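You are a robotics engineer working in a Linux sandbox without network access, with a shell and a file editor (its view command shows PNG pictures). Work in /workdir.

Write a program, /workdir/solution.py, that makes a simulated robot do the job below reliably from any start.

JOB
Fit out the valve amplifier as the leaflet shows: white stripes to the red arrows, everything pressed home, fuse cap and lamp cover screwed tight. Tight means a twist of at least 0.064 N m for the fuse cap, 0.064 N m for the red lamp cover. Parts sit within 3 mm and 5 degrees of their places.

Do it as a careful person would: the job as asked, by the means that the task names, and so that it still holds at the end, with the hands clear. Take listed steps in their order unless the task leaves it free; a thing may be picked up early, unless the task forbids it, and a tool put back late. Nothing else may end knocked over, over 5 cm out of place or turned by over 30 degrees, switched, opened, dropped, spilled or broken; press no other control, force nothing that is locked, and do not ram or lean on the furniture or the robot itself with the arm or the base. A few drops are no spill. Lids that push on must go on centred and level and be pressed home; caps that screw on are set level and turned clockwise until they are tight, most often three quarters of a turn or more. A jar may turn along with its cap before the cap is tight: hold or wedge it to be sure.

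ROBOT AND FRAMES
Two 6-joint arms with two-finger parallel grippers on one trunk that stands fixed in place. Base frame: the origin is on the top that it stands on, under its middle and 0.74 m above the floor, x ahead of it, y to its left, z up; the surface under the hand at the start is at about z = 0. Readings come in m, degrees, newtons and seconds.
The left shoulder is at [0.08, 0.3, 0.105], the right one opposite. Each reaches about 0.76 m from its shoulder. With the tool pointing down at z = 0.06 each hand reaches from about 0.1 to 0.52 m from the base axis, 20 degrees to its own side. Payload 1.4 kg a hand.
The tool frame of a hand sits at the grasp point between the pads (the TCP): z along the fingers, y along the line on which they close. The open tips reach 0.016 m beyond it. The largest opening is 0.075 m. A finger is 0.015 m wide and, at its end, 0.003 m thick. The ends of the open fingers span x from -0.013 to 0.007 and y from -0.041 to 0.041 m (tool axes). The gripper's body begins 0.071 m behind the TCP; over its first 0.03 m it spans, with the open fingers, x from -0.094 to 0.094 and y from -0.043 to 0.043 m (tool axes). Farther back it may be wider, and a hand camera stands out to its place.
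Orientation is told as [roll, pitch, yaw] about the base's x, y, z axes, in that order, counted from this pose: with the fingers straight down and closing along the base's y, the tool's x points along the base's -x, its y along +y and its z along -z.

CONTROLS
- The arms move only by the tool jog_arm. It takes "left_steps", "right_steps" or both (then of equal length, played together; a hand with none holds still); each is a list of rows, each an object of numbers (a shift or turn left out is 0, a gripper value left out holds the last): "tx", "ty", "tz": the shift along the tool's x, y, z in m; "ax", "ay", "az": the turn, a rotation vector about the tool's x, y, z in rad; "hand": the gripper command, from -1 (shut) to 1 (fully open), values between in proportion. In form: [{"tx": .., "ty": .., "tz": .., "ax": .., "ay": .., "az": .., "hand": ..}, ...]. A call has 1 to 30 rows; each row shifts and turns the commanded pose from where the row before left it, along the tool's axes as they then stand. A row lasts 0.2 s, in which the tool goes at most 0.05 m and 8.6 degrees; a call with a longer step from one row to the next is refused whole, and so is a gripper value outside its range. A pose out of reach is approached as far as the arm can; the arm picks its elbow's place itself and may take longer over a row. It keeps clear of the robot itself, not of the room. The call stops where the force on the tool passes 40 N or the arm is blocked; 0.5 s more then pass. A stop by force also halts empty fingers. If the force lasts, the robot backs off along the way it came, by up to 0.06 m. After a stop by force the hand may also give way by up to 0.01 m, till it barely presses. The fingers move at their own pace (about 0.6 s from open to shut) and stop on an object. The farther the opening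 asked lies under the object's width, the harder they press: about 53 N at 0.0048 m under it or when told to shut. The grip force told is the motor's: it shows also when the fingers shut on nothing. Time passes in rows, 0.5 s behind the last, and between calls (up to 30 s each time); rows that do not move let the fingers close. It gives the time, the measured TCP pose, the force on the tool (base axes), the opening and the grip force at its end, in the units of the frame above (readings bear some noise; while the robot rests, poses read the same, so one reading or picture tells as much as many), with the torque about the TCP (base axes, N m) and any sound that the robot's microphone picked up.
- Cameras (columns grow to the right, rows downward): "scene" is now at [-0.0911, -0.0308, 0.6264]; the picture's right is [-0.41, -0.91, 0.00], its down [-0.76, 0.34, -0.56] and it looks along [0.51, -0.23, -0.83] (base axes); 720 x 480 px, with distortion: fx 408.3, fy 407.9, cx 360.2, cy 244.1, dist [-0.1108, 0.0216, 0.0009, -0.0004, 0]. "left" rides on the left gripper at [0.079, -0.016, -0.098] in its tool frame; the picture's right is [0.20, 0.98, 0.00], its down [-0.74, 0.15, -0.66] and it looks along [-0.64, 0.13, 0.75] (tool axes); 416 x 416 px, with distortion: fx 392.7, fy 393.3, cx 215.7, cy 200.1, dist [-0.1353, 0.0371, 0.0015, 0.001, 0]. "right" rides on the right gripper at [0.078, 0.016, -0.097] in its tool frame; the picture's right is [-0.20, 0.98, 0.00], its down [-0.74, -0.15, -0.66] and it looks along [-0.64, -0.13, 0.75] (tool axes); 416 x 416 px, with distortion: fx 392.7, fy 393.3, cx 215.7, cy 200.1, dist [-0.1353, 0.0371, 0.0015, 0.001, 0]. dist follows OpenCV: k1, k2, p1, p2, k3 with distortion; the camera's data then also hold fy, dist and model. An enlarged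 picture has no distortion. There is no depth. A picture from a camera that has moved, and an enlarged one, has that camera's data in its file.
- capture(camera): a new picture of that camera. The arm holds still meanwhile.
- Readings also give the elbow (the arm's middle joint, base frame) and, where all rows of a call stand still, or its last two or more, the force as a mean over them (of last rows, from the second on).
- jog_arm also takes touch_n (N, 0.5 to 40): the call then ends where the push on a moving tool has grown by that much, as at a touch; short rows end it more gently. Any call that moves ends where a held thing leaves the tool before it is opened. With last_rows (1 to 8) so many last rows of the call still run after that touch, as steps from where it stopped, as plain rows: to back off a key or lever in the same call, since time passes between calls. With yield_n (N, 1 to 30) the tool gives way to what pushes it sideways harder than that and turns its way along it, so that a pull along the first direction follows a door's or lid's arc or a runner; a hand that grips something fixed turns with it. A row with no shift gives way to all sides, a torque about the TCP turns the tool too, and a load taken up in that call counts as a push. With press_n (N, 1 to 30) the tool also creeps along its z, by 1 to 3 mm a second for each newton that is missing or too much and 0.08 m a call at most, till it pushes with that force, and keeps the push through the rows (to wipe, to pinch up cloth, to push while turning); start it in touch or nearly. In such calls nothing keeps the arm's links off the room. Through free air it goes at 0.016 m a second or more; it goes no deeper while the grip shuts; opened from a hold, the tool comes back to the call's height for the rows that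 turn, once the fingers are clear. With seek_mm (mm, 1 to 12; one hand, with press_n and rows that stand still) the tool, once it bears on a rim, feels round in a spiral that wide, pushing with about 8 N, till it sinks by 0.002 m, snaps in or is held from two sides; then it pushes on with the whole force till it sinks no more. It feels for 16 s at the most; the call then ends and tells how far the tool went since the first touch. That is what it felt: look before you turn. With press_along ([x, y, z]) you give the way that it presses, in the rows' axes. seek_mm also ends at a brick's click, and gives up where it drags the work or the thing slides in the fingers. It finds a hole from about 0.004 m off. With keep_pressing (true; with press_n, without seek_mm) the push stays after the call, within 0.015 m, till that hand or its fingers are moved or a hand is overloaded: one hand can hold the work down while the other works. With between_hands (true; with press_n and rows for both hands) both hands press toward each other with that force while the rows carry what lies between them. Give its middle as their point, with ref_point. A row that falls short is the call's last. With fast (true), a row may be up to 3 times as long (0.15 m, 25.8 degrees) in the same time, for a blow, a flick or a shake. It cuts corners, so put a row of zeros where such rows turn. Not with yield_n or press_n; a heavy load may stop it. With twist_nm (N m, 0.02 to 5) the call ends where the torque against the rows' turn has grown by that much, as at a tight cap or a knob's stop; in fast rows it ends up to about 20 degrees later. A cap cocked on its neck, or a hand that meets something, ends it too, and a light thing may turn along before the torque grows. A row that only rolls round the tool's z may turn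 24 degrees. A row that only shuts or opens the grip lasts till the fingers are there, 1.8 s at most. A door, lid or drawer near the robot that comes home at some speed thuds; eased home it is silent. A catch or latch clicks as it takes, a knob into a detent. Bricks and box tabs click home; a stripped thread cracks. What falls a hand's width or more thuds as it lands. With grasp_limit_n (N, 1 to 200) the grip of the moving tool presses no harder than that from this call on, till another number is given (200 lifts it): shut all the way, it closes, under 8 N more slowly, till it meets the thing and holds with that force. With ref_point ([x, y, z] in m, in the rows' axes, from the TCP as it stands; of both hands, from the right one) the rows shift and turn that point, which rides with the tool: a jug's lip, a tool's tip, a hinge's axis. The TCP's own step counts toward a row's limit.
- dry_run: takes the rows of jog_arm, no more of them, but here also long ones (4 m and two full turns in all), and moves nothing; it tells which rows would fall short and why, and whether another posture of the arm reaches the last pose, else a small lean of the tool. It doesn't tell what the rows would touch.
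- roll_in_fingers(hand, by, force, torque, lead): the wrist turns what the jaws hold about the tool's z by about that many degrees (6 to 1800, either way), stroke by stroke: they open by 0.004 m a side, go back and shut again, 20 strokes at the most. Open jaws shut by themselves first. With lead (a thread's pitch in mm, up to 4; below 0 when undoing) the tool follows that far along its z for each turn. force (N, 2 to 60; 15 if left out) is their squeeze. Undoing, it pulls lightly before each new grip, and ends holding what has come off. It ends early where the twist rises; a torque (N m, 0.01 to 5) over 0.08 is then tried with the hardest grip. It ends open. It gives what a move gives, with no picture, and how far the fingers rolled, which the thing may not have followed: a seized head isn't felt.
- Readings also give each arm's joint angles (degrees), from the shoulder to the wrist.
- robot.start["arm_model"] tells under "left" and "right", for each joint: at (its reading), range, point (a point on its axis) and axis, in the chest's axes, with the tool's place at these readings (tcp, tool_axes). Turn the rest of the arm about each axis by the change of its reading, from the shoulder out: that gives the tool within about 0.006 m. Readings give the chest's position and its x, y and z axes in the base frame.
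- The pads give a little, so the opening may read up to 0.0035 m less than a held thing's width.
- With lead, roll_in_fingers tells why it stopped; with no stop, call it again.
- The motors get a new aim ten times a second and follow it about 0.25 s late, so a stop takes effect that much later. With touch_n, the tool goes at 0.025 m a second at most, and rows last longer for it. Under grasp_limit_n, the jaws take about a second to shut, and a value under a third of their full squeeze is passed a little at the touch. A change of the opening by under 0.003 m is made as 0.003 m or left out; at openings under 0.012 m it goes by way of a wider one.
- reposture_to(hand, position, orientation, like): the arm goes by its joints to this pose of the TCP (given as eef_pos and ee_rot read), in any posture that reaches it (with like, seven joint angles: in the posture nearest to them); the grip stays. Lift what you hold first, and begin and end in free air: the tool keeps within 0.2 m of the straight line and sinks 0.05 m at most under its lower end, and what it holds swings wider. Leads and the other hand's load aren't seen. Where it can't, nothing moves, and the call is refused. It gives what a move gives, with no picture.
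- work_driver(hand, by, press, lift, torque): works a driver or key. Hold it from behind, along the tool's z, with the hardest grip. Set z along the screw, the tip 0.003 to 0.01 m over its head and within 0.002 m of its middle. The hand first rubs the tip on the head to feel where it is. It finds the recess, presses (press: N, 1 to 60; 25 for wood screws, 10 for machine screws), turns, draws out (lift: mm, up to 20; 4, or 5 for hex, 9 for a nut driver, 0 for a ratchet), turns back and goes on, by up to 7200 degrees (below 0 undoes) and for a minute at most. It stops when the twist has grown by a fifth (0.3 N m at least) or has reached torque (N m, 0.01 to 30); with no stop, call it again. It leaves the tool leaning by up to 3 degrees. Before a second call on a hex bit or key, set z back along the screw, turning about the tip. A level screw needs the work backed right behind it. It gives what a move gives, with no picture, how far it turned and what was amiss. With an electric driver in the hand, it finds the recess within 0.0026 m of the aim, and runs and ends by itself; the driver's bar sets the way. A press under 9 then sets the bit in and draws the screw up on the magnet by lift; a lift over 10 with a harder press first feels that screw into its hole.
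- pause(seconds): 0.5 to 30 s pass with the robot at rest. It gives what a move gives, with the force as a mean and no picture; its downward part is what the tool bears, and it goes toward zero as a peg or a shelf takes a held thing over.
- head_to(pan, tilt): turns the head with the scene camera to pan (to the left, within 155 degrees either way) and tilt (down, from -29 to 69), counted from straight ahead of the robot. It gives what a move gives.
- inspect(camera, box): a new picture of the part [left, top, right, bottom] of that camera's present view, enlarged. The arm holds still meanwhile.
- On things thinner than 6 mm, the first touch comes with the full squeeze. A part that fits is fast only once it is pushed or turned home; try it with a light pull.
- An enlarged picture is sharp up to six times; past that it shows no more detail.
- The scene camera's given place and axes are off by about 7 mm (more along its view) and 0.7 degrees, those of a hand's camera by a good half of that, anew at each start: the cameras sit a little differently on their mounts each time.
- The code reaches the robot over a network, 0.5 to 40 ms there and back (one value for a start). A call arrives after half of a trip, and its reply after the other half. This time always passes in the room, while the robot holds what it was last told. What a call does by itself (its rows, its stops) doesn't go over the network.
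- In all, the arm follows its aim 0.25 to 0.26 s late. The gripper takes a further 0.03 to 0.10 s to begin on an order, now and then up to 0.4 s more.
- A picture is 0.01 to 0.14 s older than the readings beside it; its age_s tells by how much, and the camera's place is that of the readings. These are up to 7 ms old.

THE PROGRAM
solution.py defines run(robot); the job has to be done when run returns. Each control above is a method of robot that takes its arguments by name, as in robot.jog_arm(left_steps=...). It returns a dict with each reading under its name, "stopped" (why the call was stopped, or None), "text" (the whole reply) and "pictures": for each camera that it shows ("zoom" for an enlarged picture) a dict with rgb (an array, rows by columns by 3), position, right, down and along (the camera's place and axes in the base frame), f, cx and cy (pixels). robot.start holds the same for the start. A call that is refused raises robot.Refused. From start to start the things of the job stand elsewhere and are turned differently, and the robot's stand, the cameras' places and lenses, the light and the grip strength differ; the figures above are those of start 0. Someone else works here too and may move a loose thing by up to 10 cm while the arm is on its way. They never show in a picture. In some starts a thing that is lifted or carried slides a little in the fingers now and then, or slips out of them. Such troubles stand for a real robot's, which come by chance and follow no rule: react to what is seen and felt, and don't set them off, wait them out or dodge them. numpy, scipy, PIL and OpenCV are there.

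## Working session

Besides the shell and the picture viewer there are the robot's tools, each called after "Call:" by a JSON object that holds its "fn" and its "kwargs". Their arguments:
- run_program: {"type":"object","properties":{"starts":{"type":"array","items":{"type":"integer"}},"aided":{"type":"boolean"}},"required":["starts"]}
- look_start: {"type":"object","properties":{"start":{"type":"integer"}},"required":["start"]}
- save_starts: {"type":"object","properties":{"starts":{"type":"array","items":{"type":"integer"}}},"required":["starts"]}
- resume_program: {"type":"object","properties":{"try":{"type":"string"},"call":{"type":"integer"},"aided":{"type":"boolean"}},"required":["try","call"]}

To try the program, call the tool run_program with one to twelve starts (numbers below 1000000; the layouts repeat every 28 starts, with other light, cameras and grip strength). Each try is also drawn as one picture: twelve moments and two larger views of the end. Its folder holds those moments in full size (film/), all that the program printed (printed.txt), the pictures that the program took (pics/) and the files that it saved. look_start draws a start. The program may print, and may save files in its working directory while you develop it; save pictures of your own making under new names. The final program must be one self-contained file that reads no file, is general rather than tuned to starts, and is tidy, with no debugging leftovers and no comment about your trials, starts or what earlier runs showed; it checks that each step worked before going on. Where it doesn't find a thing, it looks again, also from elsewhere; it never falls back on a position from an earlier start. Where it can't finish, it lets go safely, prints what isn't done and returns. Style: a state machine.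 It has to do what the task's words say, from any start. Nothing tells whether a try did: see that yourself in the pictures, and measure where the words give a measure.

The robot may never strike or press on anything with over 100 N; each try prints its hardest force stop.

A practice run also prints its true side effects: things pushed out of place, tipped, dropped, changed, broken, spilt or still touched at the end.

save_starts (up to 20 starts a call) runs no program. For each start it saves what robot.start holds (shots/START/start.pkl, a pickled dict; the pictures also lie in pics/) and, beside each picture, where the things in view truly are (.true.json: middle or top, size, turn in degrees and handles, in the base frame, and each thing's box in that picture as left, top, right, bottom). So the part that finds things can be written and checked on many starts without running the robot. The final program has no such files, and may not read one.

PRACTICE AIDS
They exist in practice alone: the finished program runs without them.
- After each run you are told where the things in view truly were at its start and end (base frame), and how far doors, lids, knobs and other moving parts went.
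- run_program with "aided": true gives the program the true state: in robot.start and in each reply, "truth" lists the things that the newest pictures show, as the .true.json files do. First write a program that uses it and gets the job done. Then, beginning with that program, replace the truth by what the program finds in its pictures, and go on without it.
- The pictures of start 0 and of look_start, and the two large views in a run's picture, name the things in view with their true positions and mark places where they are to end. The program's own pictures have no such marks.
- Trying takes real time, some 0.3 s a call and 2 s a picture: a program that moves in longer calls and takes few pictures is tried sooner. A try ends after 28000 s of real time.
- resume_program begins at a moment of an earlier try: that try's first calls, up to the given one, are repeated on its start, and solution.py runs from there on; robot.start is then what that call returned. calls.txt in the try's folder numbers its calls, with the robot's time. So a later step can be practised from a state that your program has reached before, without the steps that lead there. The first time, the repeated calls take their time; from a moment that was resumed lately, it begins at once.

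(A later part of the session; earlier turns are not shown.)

```bash
cd /workdir; cat src/60_vision.py
```

```text
# ----------------------------------------------------------------------------
# Finding the parts in pictures
# ----------------------------------------------------------------------------

PALETTE = {
    "mat": [(40, 56, 79), (30, 43, 62), (58, 82, 116)],
    "dim": [(23, 31, 42), (14, 20, 28)],
    "wood": [(132, 112, 84), (85, 71, 52), (170, 146, 110)],
    "blue": [(37, 62, 115), (19, 35, 72), (55, 92, 170), (85, 118, 190)],
    "black": [(22, 22, 24), (10, 10, 11), (33, 34, 36), (30, 27, 23)],
    "brown": [(84, 54, 42), (52, 33, 25), (115, 76, 58)],
    "red": [(110, 36, 35), (62, 14, 14), (150, 55, 53), (92, 22, 22)],
    "cloth": [(114, 56, 54), (70, 33, 32)],
    "cream": [(125, 122, 112), (88, 86, 78), (185, 181, 168)],
    "metal": [(98, 100, 105), (150, 153, 160), (215, 218, 228)],
    "smoke": [(51, 56, 62), (62, 62, 64)],
    "brass": [(44, 43, 21), (95, 65, 20)],
}
BLENDS = {"grey": ("black", "smoke", "metal"), "inside": ("black", "smoke"), "dark": ("red", "black", "brown"),
          "pale": ("cream", "metal"), "steel": ("cream", "metal", "smoke"), "glass": ("dim", "wood"),
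          "ground": ("mat", "dim", "wood")}
COLOURS = list(PALETTE) + list(BLENDS)
VIEW_STEP, FACE_SAMPLES, EDGE_SAMPLES = 10 * DEG, 110, 130
LEAST_MATCH, DOUBTFUL = 0.2, 0.7
END_ON = np.cos(27 * DEG)


def colour_place(rgb):
    """Coordinates in which shading moves a colour little."""
    log = np.log(np.asarray(rgb, np.float32) + 8)
    return np.stack([log[..., 0] - log[..., 1], log[..., 2] - log[..., 1], 0.25 * log.mean(-1)], -1) / 0.06


@functools.cache
def colour_table():
    """For each colour of 64 steps a channel, how much it is of each named colour (0 to 255)."""
    places = colour_place(np.indices((64, 64, 64)).reshape(3, -1).T * 4 + 2)
    misses = np.array([np.min([np.sum((places - shade) ** 2, 1) for shade in colour_place(shades)], 0) for shades in PALETTE.values()])
    shares = np.exp((misses.min(0) - misses) / (2 + misses.min(0)))
    shares = dict(zip(PALETTE, shares / shares.sum(0)))
    return np.array([255 * sum(shares[name] for name in BLENDS.get(colour, [colour])) for colour in COLOURS]).astype(np.uint8)


def white_balance(picture, site, screens):
    """Gains that give the mat its own colour, or None where too little of it shows."""
    pixels = np.stack(np.meshgrid(*[np.linspace(4, size - 5, 30) for size in picture.size]), -1).reshape(-1, 2)
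    places = picture.on_level(pixels, 0.001)
    bare = (picture.rays(pixels)[:, 2] < 0) & on_mat(site, places) & ~screens.hide(picture.frame[:3, 3], places)
    colours = sample(cv2.blur(picture.rgb, (7, 7)), pixels[bare]).astype(float)
    blueness = colour_place(colours) @ (-1, 1, 0)
    colours = colours[(blueness > 5) & (blueness < 14)]
    return np.divide(PALETTE["mat"][0], np.median(colours, axis=0)) if len(colours) > 60 else None


class Sight:
    """A picture sorted by colour, with the known things that stand in its way."""

    def __init__(self, picture, gains, screens):
        self.picture, self.screens = picture, screens
        self.rgb = cv2.GaussianBlur(picture.rgb * np.float32(gains), (0, 0), 0.7)
        steps = np.minimum(self.rgb, 255).astype(np.int32) >> 2
        self.shares = colour_table()[:, steps @ (4096, 64, 1)].reshape(-1, picture.size[0])
        self.tones = np.sqrt(self.rgb)

    @property
    def eye(self):
        return self.picture.frame[:3, 3]

    def layer(self, colour):
        height = self.picture.size[1]
        return self.shares[COLOURS.index(colour) * height:][:height]

    def share(self, pixels, colours):
        """How much the pixels are of these colours, which are given by their numbers."""
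        inside = np.clip(pixels, 0, self.picture.size - 1)
        inside[..., 1] += colours * self.picture.size[1]
        return sample(self.shares, inside) / np.float32(255)

    def sees(self, points):
        return self.picture.holds(self.picture.project(points), 2) & ~self.screens.hide(self.eye, points)

    def edge_scores(self, points, outward, colours, width):
        """How clearly a colour ends at these points."""
        step = outward * max(width, 1.3 * self.picture.scale_at(points.reshape(-1, 3)[0]))
        inner, outer = self.picture.project(points - step), self.picture.project(points + step)
        contrast = np.linalg.norm(sample(self.tones, inner) - sample(self.tones, outer), axis=-1)
        inner_share = self.share(inner, colours)
        return 0.5 * (inner_share - self.share(outer, colours)) + 0.5 * np.tanh(contrast / 2.5) * (0.4 + 0.6 * inner_share)


@functools.cache
def part_view(kind, step):
    """Samples of a part as seen from its +x side, at so many steps from its axis.

    Each row holds a point, the outward way there and the colour's number; first come samples of faces, then of edges.
    """
    cell = kind.length / 200
    rings = []
    for (z0, r0, _), (z1, r1, colour) in zip(kind.look, kind.look[1:]):
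        if colour is None and z1 < z0:
            continue
        count = 2 + int(np.hypot(z1 - z0, r1 - r0) * MM / cell * 1.5)
        rings += [(z * MM, r * MM, COLOURS.index(colour) if colour else -1) for z, r in np.linspace((z0, r0), (z1, r1), count)]
    z, radius, colours = np.array(rings).T[..., None]
    around = np.linspace(0, 2 * np.pi, int(10 * kind.radius / cell))
    table = np.stack(np.broadcast_arrays(radius * np.cos(around), radius * np.sin(around), z, colours), -1).reshape(-1, 4)
    axes = axis_turn(1, step * VIEW_STEP)
    seen = table[:, :3] @ axes
    order = np.argsort(seen[:, 2] - (table[:, 3] == COLOURS.index("glass")), kind="stable")
    cells = np.round((seen[order, :2] - seen[:, :2].min(0)) / cell).astype(int) + 6
    index = np.full(cells.max(0) + 7, -1)
    index[cells[:, 0], cells[:, 1]] = order
    labels = np.where(index < 0, -2, table[index, 3])
    faces, edges = [], []
    for colour in np.unique(labels[labels >= 0]):
        patch = cv2.medianBlur((labels == colour).astype(np.uint8), 3)
        rim = (patch > cv2.erode(patch, np.ones((3, 3)))) & (labels == colour)
        rim &= cv2.dilate((labels == -1).astype(np.uint8), np.ones((5, 5))) == 0
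        slope = unit(-np.stack(np.gradient(cv2.GaussianBlur(patch.astype(np.float32), (0, 0), 2)), -1)) @ axes.T[:2]
        faces.append(np.insert(table[index[labels == colour]], [3, 3, 3], 0, axis=1))
        edges.append(np.column_stack([table[index[rim], :3] + 0.4 * cell * slope[rim], slope[rim], table[index[rim], 3]]))
    chance, faces, edges = np.random.default_rng(step), np.concatenate(faces), np.concatenate(edges)
    return np.concatenate([chance.choice(rows, count, replace=len(rows) < count)
                           for rows, count in ((faces, FACE_SAMPLES), (edges if len(edges) else faces, EDGE_SAMPLES))])


def agreement(sight, kind, feet, axes, width, alike=True):
    """How well poses of a part agree with a picture, and how much of each shows; poses that are alike share one view."""
    toward = unit(sight.eye - feet - axes * kind.length / 2)
    side = unit(np.cross(axes, toward))
    steps = np.round(np.arccos(np.clip(np.sum(toward * axes, -1), -1, 1)) / VIEW_STEP).astype(int)
    view = np.array([part_view(kind, step) for step in (steps[:1] if alike else steps)])
    turns = np.stack([np.cross(side, axes), side, axes], -2)
    points, colours = feet[:, None] + view[..., :3] @ turns, view[..., 6]
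    faces, edges = np.s_[:, :FACE_SAMPLES], np.s_[:, FACE_SAMPLES:]
    shows = sight.sees(points[:len(view)])
    face_scores = (1.5 * sight.share(sight.picture.project(points[faces]), colours[faces]) - 0.5) * shows[faces]
    edge_scores = sight.edge_scores(points[edges], view[edges][..., 3:6] @ turns, colours[edges], width) * shows[edges]
    return 0.4 * face_scores.mean(1) + 0.6 * edge_scores.mean(1), 0.4 * shows[faces].mean(1) + 0.6 * shows[edges].mean(1)


def climb(score, spread, rounds=7, count=70):
    """The offsets that score best, by drawing ever closer round the best so far; the score is also told how close."""
    chance, best, scatter = np.random.default_rng(0), np.zeros(len(spread)), np.diag(spread)
    for turn in range(rounds):
        draws = chance.normal(size=(count // 2, len(best))) @ scatter
        draws = best + np.concatenate([0 * draws[:1], draws, -draws])
        leaders = draws[np.argsort(-score(draws, 0.6 ** turn))[:count // 8]]
        best = leaders.mean(0)
        scatter = np.linalg.cholesky(0.6 * np.atleast_2d(np.cov(leaders.T)) + np.diag(np.square(spread)) * (0.45 * 0.6 ** turn) ** 2).T
    return best


def fit_part(sights, kind, poses, spread, reach, rounds=7):
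    """The best foot and axis among those that a function makes of offsets."""
    def score(offsets, closeness):
        feet, axes = poses(offsets)
        stray = 0.002 * np.sum((offsets / spread) ** 2, 1)
        return sum(agreement(sight, kind, feet, axes, reach * closeness)[0] for sight in sights) - stray

    feet, axes = poses(climb(score, spread, rounds)[None])
    return feet[0], axes[0]


def fit_resting(sights, bench, kind, foot, axis, reach):
    """Fits a part that stands or lies about there."""
    middle = foot + axis * kind.length / 2
    if abs(axis[2]) > 0.8:
        def poses(offsets):
            return foot + np.pad(offsets, ((0, 0), (0, 1))), np.tile(axis, (len(offsets), 1))
        return fit_part(sights, kind, poses, [reach, reach], reach / 2)

    def poses(offsets):
        return bench.laid(kind, middle + offsets * (1, 1, 0), heading(axis) + offsets[:, 2])
    return fit_part(sights, kind, poses, [reach, reach, 2.5 * reach / kind.length], reach / 2)


def bare_share(sight, bench, part):
    """The share of a part's outline beyond which the ground shows, of that where it should; the deck has no colour to tell by."""
    pixels = sight.picture.project(part.corners())
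    if pixels.min() < -2000:
        return 0.0
    outline = pixels[ConvexHull(pixels).vertices]
    lengths = np.cumsum(np.linalg.norm(outline - np.roll(outline, 1, 0), axis=1))
    outline = np.column_stack([np.interp(np.arange(40) / 40 * lengths[-1], lengths, row, period=lengths[-1]) for row in outline.T])
    outline += unit(outline - pixels.mean(0)) * 0.004 / sight.picture.scale_at(part.middle)
    places = bench.ground(sight, outline)
    shares = np.maximum(sight.share(outline, COLOURS.index("ground")), places[:, 2] > DECK_Z)[sight.sees(places) & bench.is_open(places)]
    return (shares.sum() + 2) / (len(shares) + 6)


def quality_of(sight, bench, part):
    """How surely a picture shows this part: it has to match, to be mostly in view and to stand out from the ground."""
    score, shown = agreement(sight, part.kind, part.frame[None, :3, 3], part.frame[None, :3, 2], 0.0008)
    return float(score[0] / max(shown[0], 0.8) * np.clip((bare_share(sight, bench, part) - 0.2) / 0.55, 0, 1))


def spots(sight, bench, kind):
    """Pixels round which a picture has the kind's mark colour in front of open ground, outside of the known parts."""
    picture, layer = sight.picture, sight.layer(kind.mark[0]).astype(np.float32)
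    for outline in (picture.project(part.corners()) for part in bench.parts if part.sure):
        if outline.min() > -2000:
            cv2.fillConvexPoly(layer, cv2.convexHull(np.round(outline).astype(np.int32)), 0)
    level = picture.on_level(picture.size / 2, kind.radius)[0]
    size = max(3, int(0.8 * min(kind.radius, 0.011) / min(picture.scale_at(level), 0.002)) | 1)
    patches = cv2.GaussianBlur(layer, (0, 0), size / 2.5) + cv2.GaussianBlur(layer, (0, 0), size) / 2
    rows, columns = np.nonzero((patches == cv2.dilate(patches, np.ones((2 * size + 1, 2 * size + 1)))) & (patches > 140))
    pixels = np.column_stack([columns, rows]).astype(float)
    pixels = pixels[picture.holds(pixels, 1.5 * size)]
    if not len(pixels):
        return pixels
    places = bench.ground(sight, pixels)
    ring = circle(16) @ picture.frame[:3, :3].T
    around = picture.project(places[:, None] + ring * (kind.radius + min(kind.length / 2, 0.018)))
    bare = (sight.share(around, COLOURS.index("ground")).mean(1) > 0.15) | (places[:, 2] > DECK_Z) & (kind is not FUSE)
    inside = on_mat(bench.site, picture.on_level(pixels, kind.radius))
    return pixels[(picture.rays(pixels)[:, 2] < 0) & inside & sight.sees(places) & bare]


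def likelihood(kind, feet, axes):
    """A penalty for ways of resting that a part would hardly come to."""
    upright, lying = axes[..., 2] > 0.8, abs(axes[..., 2]) <= 0.8
    if kind.stripe:
        usual = lying | upright & (feet[..., 2] > 0.004)
    else:
        usual = upright if kind in STANDERS else lying
    return np.where(usual, 0.0, -0.12)


def explain(sight, bench, kind, pixel, solids):
    """The poses of a part that best explain a spot of its mark colour, best first."""
    mark, level = kind.mark[1] * MM, circle(24)
    tops = np.array([DECK_Z] if bench.ground(sight, pixel[None])[0, 2] > DECK_Z else [0.0, TRAY_TOP, RACK_TOP])
    places = np.concatenate([sight.picture.on_level(pixel, kind.radius + top) for top in tops])
    misfits = abs(bench.level_at(places) - tops)
    places = places[misfits == misfits.min()]
    slides = (-0.026, -0.013, 0, 0.013, 0.026) if kind in (SHIELD, CAPACITOR) else (0,)
    middles = np.concatenate([place + level * (kind.length / 2 - mark + slide) for place in places for slide in slides])
    feet, axes = bench.laid(kind, middles, np.resize(heading(level), len(middles)))
    for upright in (True, False) if kind in (SHIELD, KNOB, CAPACITOR, CAP) else (True,):
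        for height in (mark - kind.length / 4, mark, mark + kind.length / 4):
            ground = bench.stood(kind, sight.picture.on_level(pixel, tops[0] + height)[0])[0][2]
            foot, axis = bench.stood(kind, sight.picture.on_level(pixel, ground + height)[0], upright)
            feet, axes = np.vstack([feet, foot]), np.vstack([axes, axis])
    scores, shown = agreement(sight, kind, feet, axes, 0.25 * kind.radius, alike=False)
    cores = feet[:, None] + axes[:, None] * np.array([0.35, 0.5, 0.8])[:, None] * kind.length
    scores += likelihood(kind, feet, axes)
    scores[(gaps(solids, cores, 0.4 * kind.radius, floor=False) < 0) | (shown < 0.4)] = -1
    fits = []
    while len(fits) < 3 and scores.max() > max([0.2] + [0.6 * part.quality for part in fits]):
        best = np.argmax(scores)
        foot, axis = fit_resting([sight], bench, kind, feet[best], axes[best], 0.3 * kind.radius + 0.001)
        fits.append(Part(kind, resting_frame(foot, axis)))
        fits[-1].quality = quality_of(sight, bench, fits[-1]) + likelihood(kind, foot, axis)
        scores[axes @ axes[best] > 0.8] = -1
    fits.sort(key=lambda part: -part.quality)
    return [part for part in fits if part.quality > max(LEAST_MATCH, 0.8 * fits[0].quality)]


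def overlap(first, second):
    cores = first.point(np.array([0.2, 0.5, 0.8]) * first.kind.length)
    return gaps(second.solids(), cores, 0.5 * first.kind.radius, floor=False) < 0


def find_parts(sights, bench, kinds):
    """Parts of these kinds that show and do not overlap, best first."""
    solids, found = bench.fixtures() + [solid for part in bench.parts if part.sure for solid in part.solids()], []
    for kind in kinds:
        seeds = [(sight, pixel) for sight in sights for pixel in spots(sight, bench, kind)]
        for sight, pixel in sorted(seeds, key=lambda seed: np.max(abs(seed[1] / seed[0].picture.size - 0.5))):
            sure = [solid for part in found if part.quality > part.kind.least + 0.05 for solid in part.solids()]
            ray = np.linspace(*bench.ground(sight, pixel[None]), *sight.picture.on_level(pixel, 0.1), 30)
            for part in explain(sight, bench, kind, pixel, solids) if gaps(sure, ray, 0.002, floor=False) > 0 else ():
                part.quality = min(refit(sight, bench, part, 0.1 * kind.radius + 0.0012), 2.2 * part.quality)
                if part.quality > DOUBTFUL * kind.least:
                    found.append(part)
                if part.sure:
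                    break
    kept = []
    for part in sorted(found, key=lambda part: -part.quality / part.kind.least * part.kind.length ** 0.3):
        if not any(overlap(part, other) or overlap(other, part) for other in kept):
            kept.append(part)
    return kept


def study(sight, part):
    """Learns what a picture tells of a valve's stripe or of a shield's closed end."""
    if part.kind.stripe:
        find_stripe(sight, part)
    if part.kind is SHIELD and not part.oriented:
        find_closed_end(sight, part)


def find_stripe(sight, part):
    """Turns a valve's frame to its stripe, or to where that can still be; returns whether it shows."""
    ring, step = circle(len(STRIPE_ANGLES)) @ part.frame[:3, :3].T, STRIPE_ANGLES[1]
    points = part.point(np.linspace(*part.kind.stripe, 9) * MM)[:, None] + 0.0143 * ring
    shows = sight.sees(points)
    if part.kind is CAPACITOR:
        shows &= ~Screens([part.solids()[1].corners()]).hide(sight.eye, points)
    facing = np.where(shows.sum(0) >= 4, ring @ unit(sight.eye - points.mean((0, 1))), 0.0)
    white = sample(sight.rgb, sight.picture.project(points)).min(-1)
    ridges = np.ma.median(np.ma.array(white - np.maximum(np.roll(white, 4, 1), np.roll(white, -4, 1)), mask=~shows), 0).filled(0)
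    ridges = np.where(facing > 0.25, ridges, 0.0)
    best = np.argmax(ridges)
    found = ridges[best] > 30
    if found:
        offsets = np.arange(-4, 5)
        weights = np.maximum(ridges.take(best + offsets, mode="wrap") - ridges[best] / 3, 0)
        turn, part.stripe_seen = best + offsets @ weights / weights.sum(), True
        part.no_stripe[:] = False
    else:
        bare = facing > 0.45
        part.no_stripe = bare if np.all(part.no_stripe | bare) else part.no_stripe | bare
        turn = 0
        if part.no_stripe[0]:
            apart = abs(wrap(STRIPE_ANGLES[:, None] - STRIPE_ANGLES[part.no_stripe])).min(1)
            turn, part.stripe_seen = np.argmax(apart), False
            part.no_stripe = np.roll(part.no_stripe, -turn)
    part.frame = part.frame @ spun(turn * step)
    return found


def find_closed_end(sight, part):
    """Puts a shield the right way round if its nearer end shows: the closed one has a small hole."""
    facing = unit(sight.eye - part.middle) @ part.frame[:3, 2]
    face = part.frame @ pose(place=(0, 0, SHIELD.length * (facing > 0)))
    if abs(facing) < 0.35 or not sight.sees(apply(face, 0.011 * circle(8) + 0.001 * np.sign(facing) * UP)).all():
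        return
    centres = level_grid((-0.008, 0.008), (-0.008, 0.008), 0.0, 0.0007).reshape(-1, 1, 3)
    rings = [sample(sight.tones, sight.picture.project(apply(face, centres + radius * circle(20)))) for radius in (0.0038, 0.0061, 0.0087, 0.011)]
    inner, rim, outer = np.linalg.norm(np.diff(rings, axis=0), axis=-1)
    hole = np.percentile(rim - np.maximum(inner, outer), 35, axis=1).max()
    if not 0.2 < hole < 0.5:
        if (hole > 0.3) != (facing > 0):
            part.move_to(part.point(SHIELD.length), -part.frame[:3, 2])
        part.oriented = True


def rack_holes(sight, rack, reach=0.024):
    """The holes of the rack that show within a reach of where they are expected, and their pixels."""
    picture, step = sight.picture, 0.0008
    grid = level_grid((-0.14, 0.14), (-0.08, 0.08), RACK_TOP, step)
    red = sample(sight.rgb[..., 0], picture.project(apply(rack, grid))) + 1
    wood = cv2.morphologyEx(red, cv2.MORPH_CLOSE, cv2.getStructuringElement(cv2.MORPH_ELLIPSE, (37, 37)))
    drawing = pattern(0.0145, step, 1, [(0, 0, 0.0105, 0)])
    match = cv2.matchTemplate(np.pad(np.clip(red / wood, 0.65, 0.9), len(drawing) // 2, mode="edge"), drawing, cv2.TM_CCOEFF_NORMED)
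    holes, pixels = [], []
    for hole in np.insert(RACK_HOLES, 2, RACK_TOP, axis=1):
        score, cell = peak_of(np.where(np.linalg.norm(grid - hole, axis=-1) < reach + 0.003, match, -1)) or (0, np.zeros(2))
        centre = grid[0, 0] + np.append(cell, 0) * step
        rim = picture.project(apply(rack, centre + 0.011 * circle(12)))
        if score > 0.9 and np.linalg.norm(centre - hole) < reach and picture.holds(rim, 0).all():
            holes.append(hole)
            pixels.append(picture.project(apply(rack, centre)))
    return np.reshape(holes, (-1, 3)), np.reshape(pixels, (-1, 2))


def find_fuse(sights, bench):
    """The fuse where it stands in one of the tray's stands, or None."""
    found = []
    for foot, sight in itertools.product(apply(bench.tray, np.insert(FUSE_STANDS, 2, TRAY_TOP, axis=1)), sights):
        if sight.sees(foot + 0.025 * UP):
            fuse = Part(FUSE, pose(place=foot))
            fuse.quality = refit(sight, bench, fuse)
            found.append(fuse)
    return max((fuse for fuse in found if fuse.quality > DOUBTFUL * FUSE.least), key=lambda fuse: fuse.quality, default=None)


def fit_outline(sights, frame, corners_for, colour):
    """Shifts and turns a flat-standing thing until its outline, which depends on the eye, meets the pictures."""
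    shares = np.linspace(0.06, 0.94, 24)[:, None, None]

    def score(offsets, closeness):
        frames = frame @ pose(axis_turn(2, offsets[:, 2]), offsets * (1, 1, 0))
        total = 0
        for sight in sights:
            starts, ends, outward = corners_for(apply(inverse(frame), sight.eye))
            points = apply(frames, (starts + shares * (ends - starts)).reshape(-1, 3))
            shows = sight.sees(points[0])
            if shows.any():
                ways = np.tile(outward, (len(shares), 1))[shows] @ frame[:3, :3].T
                total = total + sight.edge_scores(points[:, shows], ways, COLOURS.index(colour), 0.02 * closeness).sum(1)
        return total - 0.01 * np.sum(offsets ** 2, 1)

    return frame @ flat_pose(*climb(score, [0.018, 0.018, 3 * DEG], 9))


def board_outline(half, top):
    def corners_for(eye):
        outward = np.array([(1, 0, 0), (0, 1, 0), (-1, 0, 0), (0, -1, 0)])
        middles, sideways = outward * (*half, 0), np.cross(UP, outward) * (*half, 0)
        middles[:, 2] = np.where(np.sum((eye - middles) * outward, 1) > 0, 0, top)
        return middles - sideways, middles + sideways, outward
    return corners_for


def leaflet_outline(eye):
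    rise = axis_turn(1, LEAFLET_LEAN)[:, 2]
    left, right = np.array([0, LEAFLET_HALF, 0]), np.array([0, -LEAFLET_HALF, 0])
    top = rise * LEAFLET_HEIGHT
    return (np.array([left, right, left, left + top]), np.array([left + top, right + top, right, right + top]),
            np.array([(0, 1, 0), (0, -1, 0), -rise, rise]))
```

```bash
cd /workdir; cat src/20_calibration.py
```

```text
# ----------------------------------------------------------------------------
# Pictures, and the calibration of arms and cameras against the chassis
# ----------------------------------------------------------------------------

DECK_Z, SOCKET_Z = 0.0555, 0.059
FRONT_SOCKETS = [(-0.002, y) for y in (0.136, 0.074, 0.012, -0.062, -0.124)]
BACK_SOCKETS = [(0.062, y) for y in (0.096, 0.034, -0.032)]
SHAFTS = [(-0.0635, y) for y in (0.150, 0.098, 0.046, -0.006)]
PIN_HOLES = [(0.00875 * np.cos(a), 0.00875 * np.sin(a)) for a in np.arange(22.5, 360, 45) * DEG]
DIAL_DOTS = [(0.017 * np.cos(a), 0.017 * np.sin(a)) for a in np.arange(-120, 121, 30) * DEG]
FINGERTIP = np.array([(5.6, 0.16, 15.2), (-4.7, 0.16, 15.2), (-31.7, 0.16, -12), (5.6, 7.4, -12), (5.6, 2.7, 15.2)]) * MM


class Picture:
    """A picture with its lens and the best known pose of its camera."""

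    def __init__(self, camera, data):
        self.camera, self.rgb = camera, np.asarray(data["rgb"])
        self.size = np.array(self.rgb.shape[1::-1])
        self.focal = np.array([data["f"], data.get("fy", data["f"])])
        self.centre = np.array([data["cx"], data["cy"]])
        self.distortion = np.asarray(data.get("dist", np.zeros(5)), float)
        left, _, right = np.linalg.svd(np.column_stack([data["right"], data["down"], data["along"]]))
        self.told = pose(left @ right, data["position"])
        self.frame = self.told

    def project(self, points, frame=None):
        """Pixels of points; far outside of the picture for points that the camera cannot see."""
        frame = self.frame if frame is None else frame
        local = (np.asarray(points) - frame[:3, 3]) @ frame[:3, :3]
        depth = np.maximum(local[..., 2], 1e-4)
        x, y = local[..., 0] / depth, local[..., 1] / depth
        square = x * x + y * y
        if self.distortion.any():
            k1, k2, p1, p2 = self.distortion[:4]
            gain = 1 + np.minimum(square, 2.5) * (k1 + k2 * np.minimum(square, 2.5))
            x, y = (x * gain + 2 * p1 * x * y + p2 * (square + 2 * x * x),
                    y * gain + 2 * p2 * x * y + p1 * (square + 2 * y * y))
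        pixels = np.stack([x, y], -1) * self.focal + self.centre
        return np.where(((local[..., 2] > 0.01) & (square < 3))[..., None], pixels, -1e4)

    def rays(self, pixels):
        lens = np.array([[self.focal[0], 0, self.centre[0]], [0, self.focal[1], self.centre[1]], [0, 0, 1]])
        flat = cv2.undistortPointsIter(np.reshape(pixels, (-1, 1, 2)).astype(float), lens, self.distortion,
                                       None, None, (cv2.TERM_CRITERIA_COUNT, 20, 0))[:, 0]
        return np.column_stack([flat, np.ones(len(flat))]) @ self.frame[:3, :3].T

    def on_level(self, pixels, z):
        rays = self.rays(pixels)
        return self.frame[:3, 3] + rays * (z - self.frame[2, 3]) / rays[:, 2:]

    def holds(self, pixels, border=1):
        return np.all((pixels >= border) & (pixels <= self.size - 1 - border), -1)

    def scale_at(self, point):
        """Metres for each pixel at that point."""
        return np.linalg.norm(point - self.frame[:3, 3], axis=-1) / self.focal[0]


def sample(image, pixels):
    """Image values at an array of pixels, interpolated."""
    flat = pixels.reshape(-1, 2).astype(np.float32)
    width = 1024
    padded = np.pad(flat, ((0, width - len(flat) % width), (0, 0))).reshape(-1, width, 2)
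    values = cv2.remap(image, padded, None, cv2.INTER_LINEAR, borderMode=cv2.BORDER_REPLICATE)
    return values.reshape((-1,) + image.shape[2:])[:len(flat)].reshape(pixels.shape[:-1] + image.shape[2:])


def level_grid(x_range, y_range, z, step):
    x, y = np.meshgrid(np.arange(*x_range, step), np.arange(*y_range, step), indexing="ij")
    return np.stack([x, y, np.full(x.shape, z)], -1)


def peak_of(scores):
    """Best score and its place between the cells, or None where that lies on the border."""
    i, j = np.unravel_index(np.argmax(scores), scores.shape)
    if not (0 < i < scores.shape[0] - 1 and 0 < j < scores.shape[1] - 1):
        return None
    place = []
    for k, (a, b, c) in ((i, scores[i - 1:i + 2, j]), (j, scores[i, j - 1:j + 2])):
        place.append(k + 0.5 * (a - c) / min(a - 2 * b + c, -1e-9))
    return scores[i, j], np.array(place)


def pattern(half, step, ground, discs):
    """A square drawing of discs, each given as x, y, radius and shade."""
    cells = np.arange(-round(half / step), round(half / step) + 1) * step
    drawing = np.full((len(cells), len(cells)), ground, np.float32)
    for x, y, radius, shade in discs:
        cover = np.clip((radius - np.hypot(cells[:, None] - x, cells - y)) / (1.5 * step) + 0.5, 0, 1)
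        drawing += (cover * (shade - drawing)).astype(np.float32)
    return drawing


def find_pattern(picture, grey, frame, centre, drawing, step, reach, least):
    """The pixel at which a flat pattern shows that is expected round a point of the frame."""
    cells = np.arange(-(len(drawing) // 2 + round(reach / step)), len(drawing) // 2 + round(reach / step) + 1) * step
    grid = np.stack(np.broadcast_arrays(cells[:, None], cells, 0.0), -1) + centre
    pixels = picture.project(apply(frame, grid))
    patch = sample(grey, pixels)
    found = peak_of(cv2.matchTemplate(patch, drawing, cv2.TM_CCOEFF_NORMED))
    if found is None or found[0] < least or patch.std() < 6:
        return None
    pixel = picture.project(apply(frame, centre + np.append(found[1] - round(reach / step), 0) * step))
    return pixel if picture.holds(pixel, 0.6 * step * len(drawing) / 2 / picture.scale_at(apply(frame, centre))) else None


def chassis_marks(picture, chassis, screens, reach=None):
    """Points of the chassis and their pixels: whole sockets and dials within a reach, else single holes and dots."""
    grey = picture.rgb.min(2).astype(np.float32)
    if reach:
        step = 0.0006
        socket = pattern(0.019, step, 0.5, [(0, 0, 0.0158, 1), (0, 0, 0.0042, 0), (-0.004, 0, 0.002, 0)]
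                         + [(x, y, 0.0014, 0.1) for x, y in PIN_HOLES])
        dial = cv2.GaussianBlur(pattern(0.019, step, 0, [(x, y, 0.0014, 1) for x, y in DIAL_DOTS]), (0, 0), 1)
        wanted = [((x, y, SOCKET_Z), socket, 0.7) for x, y in FRONT_SOCKETS + BACK_SOCKETS]
        wanted += [((x, y, DECK_Z), dial, 0.45) for x, y in SHAFTS]
    else:
        step, reach = 0.0003, 0.0018
        hole = cv2.GaussianBlur(pattern(0.0027, step, 1, [(0, 0, 0.0014, 0)]), (0, 0), 1)
        dot = cv2.GaussianBlur(pattern(0.003, step, 0, [(0, 0, 0.001, 1)]), (0, 0), 1.3)
        wanted = [((x + u, y + v, SOCKET_Z), hole, 0.8) for x, y in FRONT_SOCKETS + BACK_SOCKETS for u, v in PIN_HOLES]
        wanted += [((x + u, y + v, DECK_Z), dot, 0.8) for x, y in SHAFTS for u, v in DIAL_DOTS]
    points, pixels = [], []
    eye, places = picture.frame[:3, 3], apply(chassis, [centre for centre, _, _ in wanted]) + 0.002 * UP
    shows = (unit(eye - places)[:, 2] > 0.2) & picture.holds(picture.project(places), 0) & ~screens.hide(eye, places)
    for centre, drawing, least in itertools.compress(wanted, shows):
        pixel = find_pattern(picture, grey, chassis, np.array(centre), drawing, step, reach, least)
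        if pixel is not None:
            points.append(centre)
            pixels.append(pixel)
    return np.reshape(points, (-1, 3)), np.reshape(pixels, (-1, 2))


class Calibration:
    """A Kalman filter over the chassis' pose, the cameras' mounts and the errors of the joints.

    Each camera also has a passing error that is forgotten as its joints move on, so that
    the latest look at the chassis counts most while the arm stays near that posture.
    """

    PASSING = {"scene": np.array([3e-4] * 3 + [0.03 * DEG] * 3), "arm": np.array([0.1, 0.06, 0.06, 0.12, 0.14, 0.1]) * DEG}
    MOUNT_SPREAD = [0.003, 0.003, 0.008] + [0.35 * DEG] * 3

    def __init__(self, start):
        blocks = {"chassis": ([0, 0, 0], [0.02, 0.02, 0.05]), "rack": ([0, 0, 0], [0, 0, 0]),
                  "scene mount": ([0] * 6, [0.005, 0.005, 0.015] + [0.6 * DEG] * 3),
                  "scene passing": ([0] * 6, self.PASSING["scene"])}
        self.nominal_mount, self.joints, self.play, self.local = {}, {}, {}, dict.fromkeys(SIDES, 0.0)
        for side in SIDES:
            blocks[side + " mount"] = ([0] * 6, self.MOUNT_SPREAD)
            blocks[side + " zero"] = ([0] * 6, np.array([0.7, 0.7, 0.7, 1.5, 1.5, 2.5]) * DEG)
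            blocks[side + " flex"] = (np.array([0, 0.03, 0.03, 0.3, 0.3, 0]) * DEG, np.array([0, 0.05, 0.05, 0.3, 0.3, 0]) * DEG)
            blocks[side + " play"] = (np.array([0.12, 0.03, 0.02, 0.02, 0.05, 0.04]) * DEG,
                                      np.array([0.06, 0.02, 0.02, 0.04, 0.05, 0.05]) * DEG)
            blocks[side + " sag"] = (np.array([0, 0, 0, 0.11, 0.15, 0]) * DEG, np.array([0, 0, 0, 0.1, 0.1, 0]) * DEG)
            blocks[side + " passing"] = ([0] * 6, self.PASSING["arm"])
            tool = read_tool(start, side)
            self.nominal_mount[side] = inverse(tool) @ Picture(side, start["pictures"][side]).told
            self.joints[side], self.play[side] = joints_for(side, tool), np.zeros(6)
        ends = np.cumsum([len(mean) for mean, _ in blocks.values()])
        self.at = {name: np.arange(end - len(blocks[name][0]), end) for name, end in zip(blocks, ends)}
        self.state = np.concatenate([mean for mean, _ in blocks.values()]).astype(float)
        self.covariance = np.diag(np.concatenate([spread for _, spread in blocks.values()]) ** 2 + 1e-14)

    @property
    def chassis(self):
        return flat_pose(*self.state[self.at["chassis"]])

    def forget(self, block, kept, spread):
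        index = self.at[block]
        self.state[index] *= kept
        gain = np.ones(len(self.state))
        gain[index] = kept
        self.covariance *= np.outer(gain, gain)
        self.covariance[index, index] += (1 - np.square(kept)) * np.square(spread)

    def place_chassis(self, x, y, yaw):
        self.forget("chassis", 0.0, [0.015, 0.015, 0.04])
        self.state[self.at["chassis"]] = x, y, yaw

    def head_moved(self):
        self.forget("scene passing", 0.0, self.PASSING["scene"])

    def arm_moved(self, side, joints):
        change = joints - self.joints[side]
        self.joints[side] = joints
        self.play[side] = np.clip(self.play[side] - change / (0.15 * DEG), -1, 1)
        self.forget(side + " passing", np.exp(-abs(change) / (12 * DEG)), self.PASSING["arm"])

    def joint_errors(self, side, torques, state=None):
        state = self.state if state is None else state
        zero, flex, play, sag, passing = (state[self.at[f"{side} {name}"]] for name in ("zero", "flex", "play", "sag", "passing"))
        return zero + flex * torques + play * self.play[side] + sag * np.tanh(torques / 0.1) + passing + self.local[side]

    def true_joints(self, side, read):
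        return read + self.joint_errors(side, gravity_torques(side, read))

    def read_joints(self, side, true):
        rough = true - self.joint_errors(side, gravity_torques(side, true))
        return true - self.joint_errors(side, gravity_torques(side, rough))

    def mount(self, side, state=None):
        state = self.state if state is None else state
        return self.nominal_mount[side] @ from_step(state[self.at[side + " mount"]])

    def camera_model(self, picture):
        """The camera's true pose as a function of the filter's state."""
        side = picture.camera
        if side == "scene":
            return lambda state: picture.told @ from_step(state[self.at["scene mount"]] + state[self.at["scene passing"]])
        read = joints_for(side, picture.told @ inverse(self.nominal_mount[side]))
        torques = gravity_torques(side, read)
        return lambda state: tool_pose(side, read + self.joint_errors(side, torques, state)) @ self.mount(side, state)

    def locate(self, picture):
        picture.frame = self.camera_model(picture)(self.state)

    def fitted(self, picture, camera, points, pixels, noise):
        """State, covariance and pixel misses after taking in where points show; camera gives its pose among them for a state."""
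        used = np.concatenate([index for name, index in self.at.items() if name.startswith((picture.camera, "chassis", "rack"))])
        state, weights = self.state.copy(), np.ones(len(points))
        for turn in range(4):
            frame = camera(state)
            if turn < 2:
                moves = np.zeros((6, len(state)))
                moves[:, used] = step_between(frame, np.array([camera(state + 1e-5 * e) for e in np.eye(len(state))[used]])).T / 1e-5
            expected, pixel_slopes = slopes(lambda step: picture.project(points, frame @ from_step(step)), np.zeros(6))
            misses = np.linalg.norm(pixels - expected, axis=1)
            if turn:
                weights = 1 / (1 + (misses / (2.5 * noise)) ** 2) ** 2
            scale = (np.sqrt(weights) / noise)[:, None]
            rows, triangle = np.linalg.qr((pixel_slopes * scale[..., None]).reshape(-1, 6))
            measure = triangle @ moves
            gain = np.linalg.solve(measure @ self.covariance @ measure.T + np.eye(len(measure)), measure @ self.covariance).T
            state = self.state + gain @ (rows.T @ ((pixels - expected) * scale).ravel() + measure @ (state - self.state))
        covariance = self.covariance - gain @ measure @ self.covariance
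        return state, (covariance + covariance.T) / 2, misses

    def take_in(self, picture, screens, reach=None):
        """Refines the calibration from a picture of the chassis; returns how many marks agree."""
        camera = self.camera_model(picture)

        def over_chassis(state):
            return inverse(flat_pose(*state[self.at["chassis"]])) @ camera(state)

        self.locate(picture)
        chassis, count = self.chassis, 0
        scale = picture.scale_at(chassis[:3, 3] + UP * DECK_Z)
        for search in ([reach, 0.004] if reach else []):
            points, pixels = chassis_marks(picture, chassis, screens, search)
            if len(points) < 2:
                break
            state = self.fitted(picture, over_chassis, points, pixels, max(0.0008 / scale, 0.5))[0]
            picture.frame, chassis = camera(state), flat_pose(*state[self.at["chassis"]])
        points, pixels = chassis_marks(picture, chassis, screens)
        if len(points) >= 5:
            noise = max(0.00015 / scale, 0.35)
            state, covariance, misses = self.fitted(picture, over_chassis, points, pixels, noise)
            count = int(np.sum(misses < 2.5 * noise))
            if count >= max(5, 0.6 * len(points)):
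                self.state, self.covariance = state, covariance
            else:
                count = 0
        self.locate(picture)
        return count

    def seek_chassis(self, picture, screens):
        """Takes in a picture in which the chassis may stand elsewhere by now; returns whether it does."""
        before, ends = self.state[self.at["chassis"]], [(0, -0.15, 0), (0, 0.15, 0)]
        for turn, shift in itertools.product((0, -6 * DEG, 6 * DEG), [0 * UP, *(0.025 * circle(6))]):
            trial = copy.deepcopy(self)
            trial.place_chassis(*(before + shift + turn * UP))
            if trial.take_in(picture, screens, 0.018) >= 12:
                if np.linalg.norm(apply(trial.chassis, ends) - apply(self.chassis, ends), axis=1).max() < 0.003:
                    return False
                self.state, self.covariance = trial.state, trial.covariance
                self.fix_chassis()
                return True
        return False

    def take_in_rack(self, picture, rack, holes, pixels, doubt):
        """Refines the calibration and the rack's pose, which may be off by the doubt, from its holes; None if they disagree."""
        camera, noise = self.camera_model(picture), max(0.0003 / picture.scale_at(rack[:3, 3]), 0.5)
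        self.forget("rack", 0.0, [doubt, doubt, doubt / 0.15])
        self.forget(picture.camera + " passing", 0.9, 8 * self.PASSING["scene" if picture.camera == "scene" else "arm"])

        def moved(state):
            return rack @ flat_pose(*state[self.at["rack"]])

        state, covariance, misses = self.fitted(picture, lambda state: inverse(moved(state)) @ camera(state), holes, pixels, noise)
        if np.median(misses) > 3 * noise:
            return None
        self.state, self.covariance = state, covariance
        self.locate(picture)
        return moved(state)

    def take_in_fingertips(self, pictures, opening):
        """Refines a hand camera's mount from the open fingers, which are dark in all of its pictures."""
        lens, side, half, reach = pictures[0], pictures[0].camera, 26, 14
        shade = np.minimum(np.max([picture.rgb.max(2) for picture in pictures], 0), 110).astype(np.float32)
        state, covariance = self.state, self.covariance
        for _ in range(2):
            tips, pixels = [], []
            for outline in ((FINGERTIP + (0, opening / 2, 0)) * (1, sign, 1) for sign in (-1, 1)):
                corners = lens.project(outline, self.mount(side, state))
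                centre = np.round(corners[0] + (0, 15))
                drawing = np.full((8 * (2 * half + 1),) * 2, 255, np.uint8)
                cv2.fillPoly(drawing, [np.round(8 * (corners - centre + half) + 3.5).astype(np.int32)], 0)
                drawing = cv2.resize(drawing, None, fx=1 / 8, fy=1 / 8, interpolation=cv2.INTER_AREA).astype(np.float32)
                patch = cv2.getRectSubPix(shade, (2 * (half + reach) + 1,) * 2, tuple(centre))
                found = peak_of(cv2.matchTemplate(patch, drawing, cv2.TM_CCOEFF_NORMED))
                if found and found[0] > 0.85:
                    tips.append(outline[0])
                    pixels.append(corners[0] + found[1][::-1] - reach)
            if len(tips) < 2:
                return False
            state, covariance, _ = self.fitted(lens, functools.partial(self.mount, side), np.array(tips), np.array(pixels), 0.6)
        self.state, self.covariance = state, covariance
        return True

    def take_in_level(self, picture, point, level):
        """Corrects an arm's height, till it moves elsewhere, by a point known to lie at a level; returns the change of its pose."""
        side, before = picture.camera, inverse(picture.frame)
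        joints = self.true_joints(side, self.joints[side])
        raised = shifted(tool_pose(side, joints), 0.8 * np.clip(level - point[2], -0.007, 0.007) * UP)
        self.local[side] = self.local[side] + np.nan_to_num(joints_for(side, raised) - joints)
        self.locate(picture)
        return picture.frame @ before

    def fix_chassis(self):
        """From now on the chassis is where it is now thought to be, and all else is told against it."""
        index = self.at["chassis"]
        shared = self.covariance[:, index]
        self.covariance = self.covariance - shared @ np.linalg.solve(shared[index], shared.T) + 1e-14 * np.eye(len(self.state))


def read_tool(reply, side):
    turn = Rotation.from_euler("xyz", reply[side + "_ee_rot"], degrees=True).as_matrix()
    return pose(turn @ TOOL_DOWN, reply[side + "_eef_pos"])


def find_chassis(picture):
    """The chassis' x, y and yaw from its eight white sockets in a wide picture, or None."""
    step = 0.003
    grid = level_grid((0.0, 0.8), (-0.8, 0.8), SOCKET_Z, step)
    pixels = picture.project(grid)
    grey = sample(picture.rgb.min(2).astype(np.float32), pixels) * picture.holds(pixels)
    socket = pattern(0.024, step, 0.5, [(0, 0, 0.0158, 1), (0, 0, 0.005, 0.4)])
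    match = cv2.matchTemplate(np.pad(grey.astype(np.float32), len(socket) // 2), socket, cv2.TM_CCOEFF_NORMED)
    match = cv2.dilate(np.clip(np.nan_to_num(match), 0, 1), np.ones((2, 2))) ** 2
    best = (0.0, None)
    for yaw in np.arange(-45, 45.1, 1.5) * DEG:
        offsets = np.round(np.array(FRONT_SOCKETS + BACK_SOCKETS) @ axis_turn(2, yaw)[:2, :2].T / step).astype(int)
        total = sum(np.roll(match, -offset, (0, 1)) for offset in offsets)
        cell = np.unravel_index(np.argmax(total), total.shape)
        best = max(best, (total[cell], (*grid[cell][:2], yaw)), key=lambda entry: entry[0])
    return best[1] if best[0] > 2.5 else None
```

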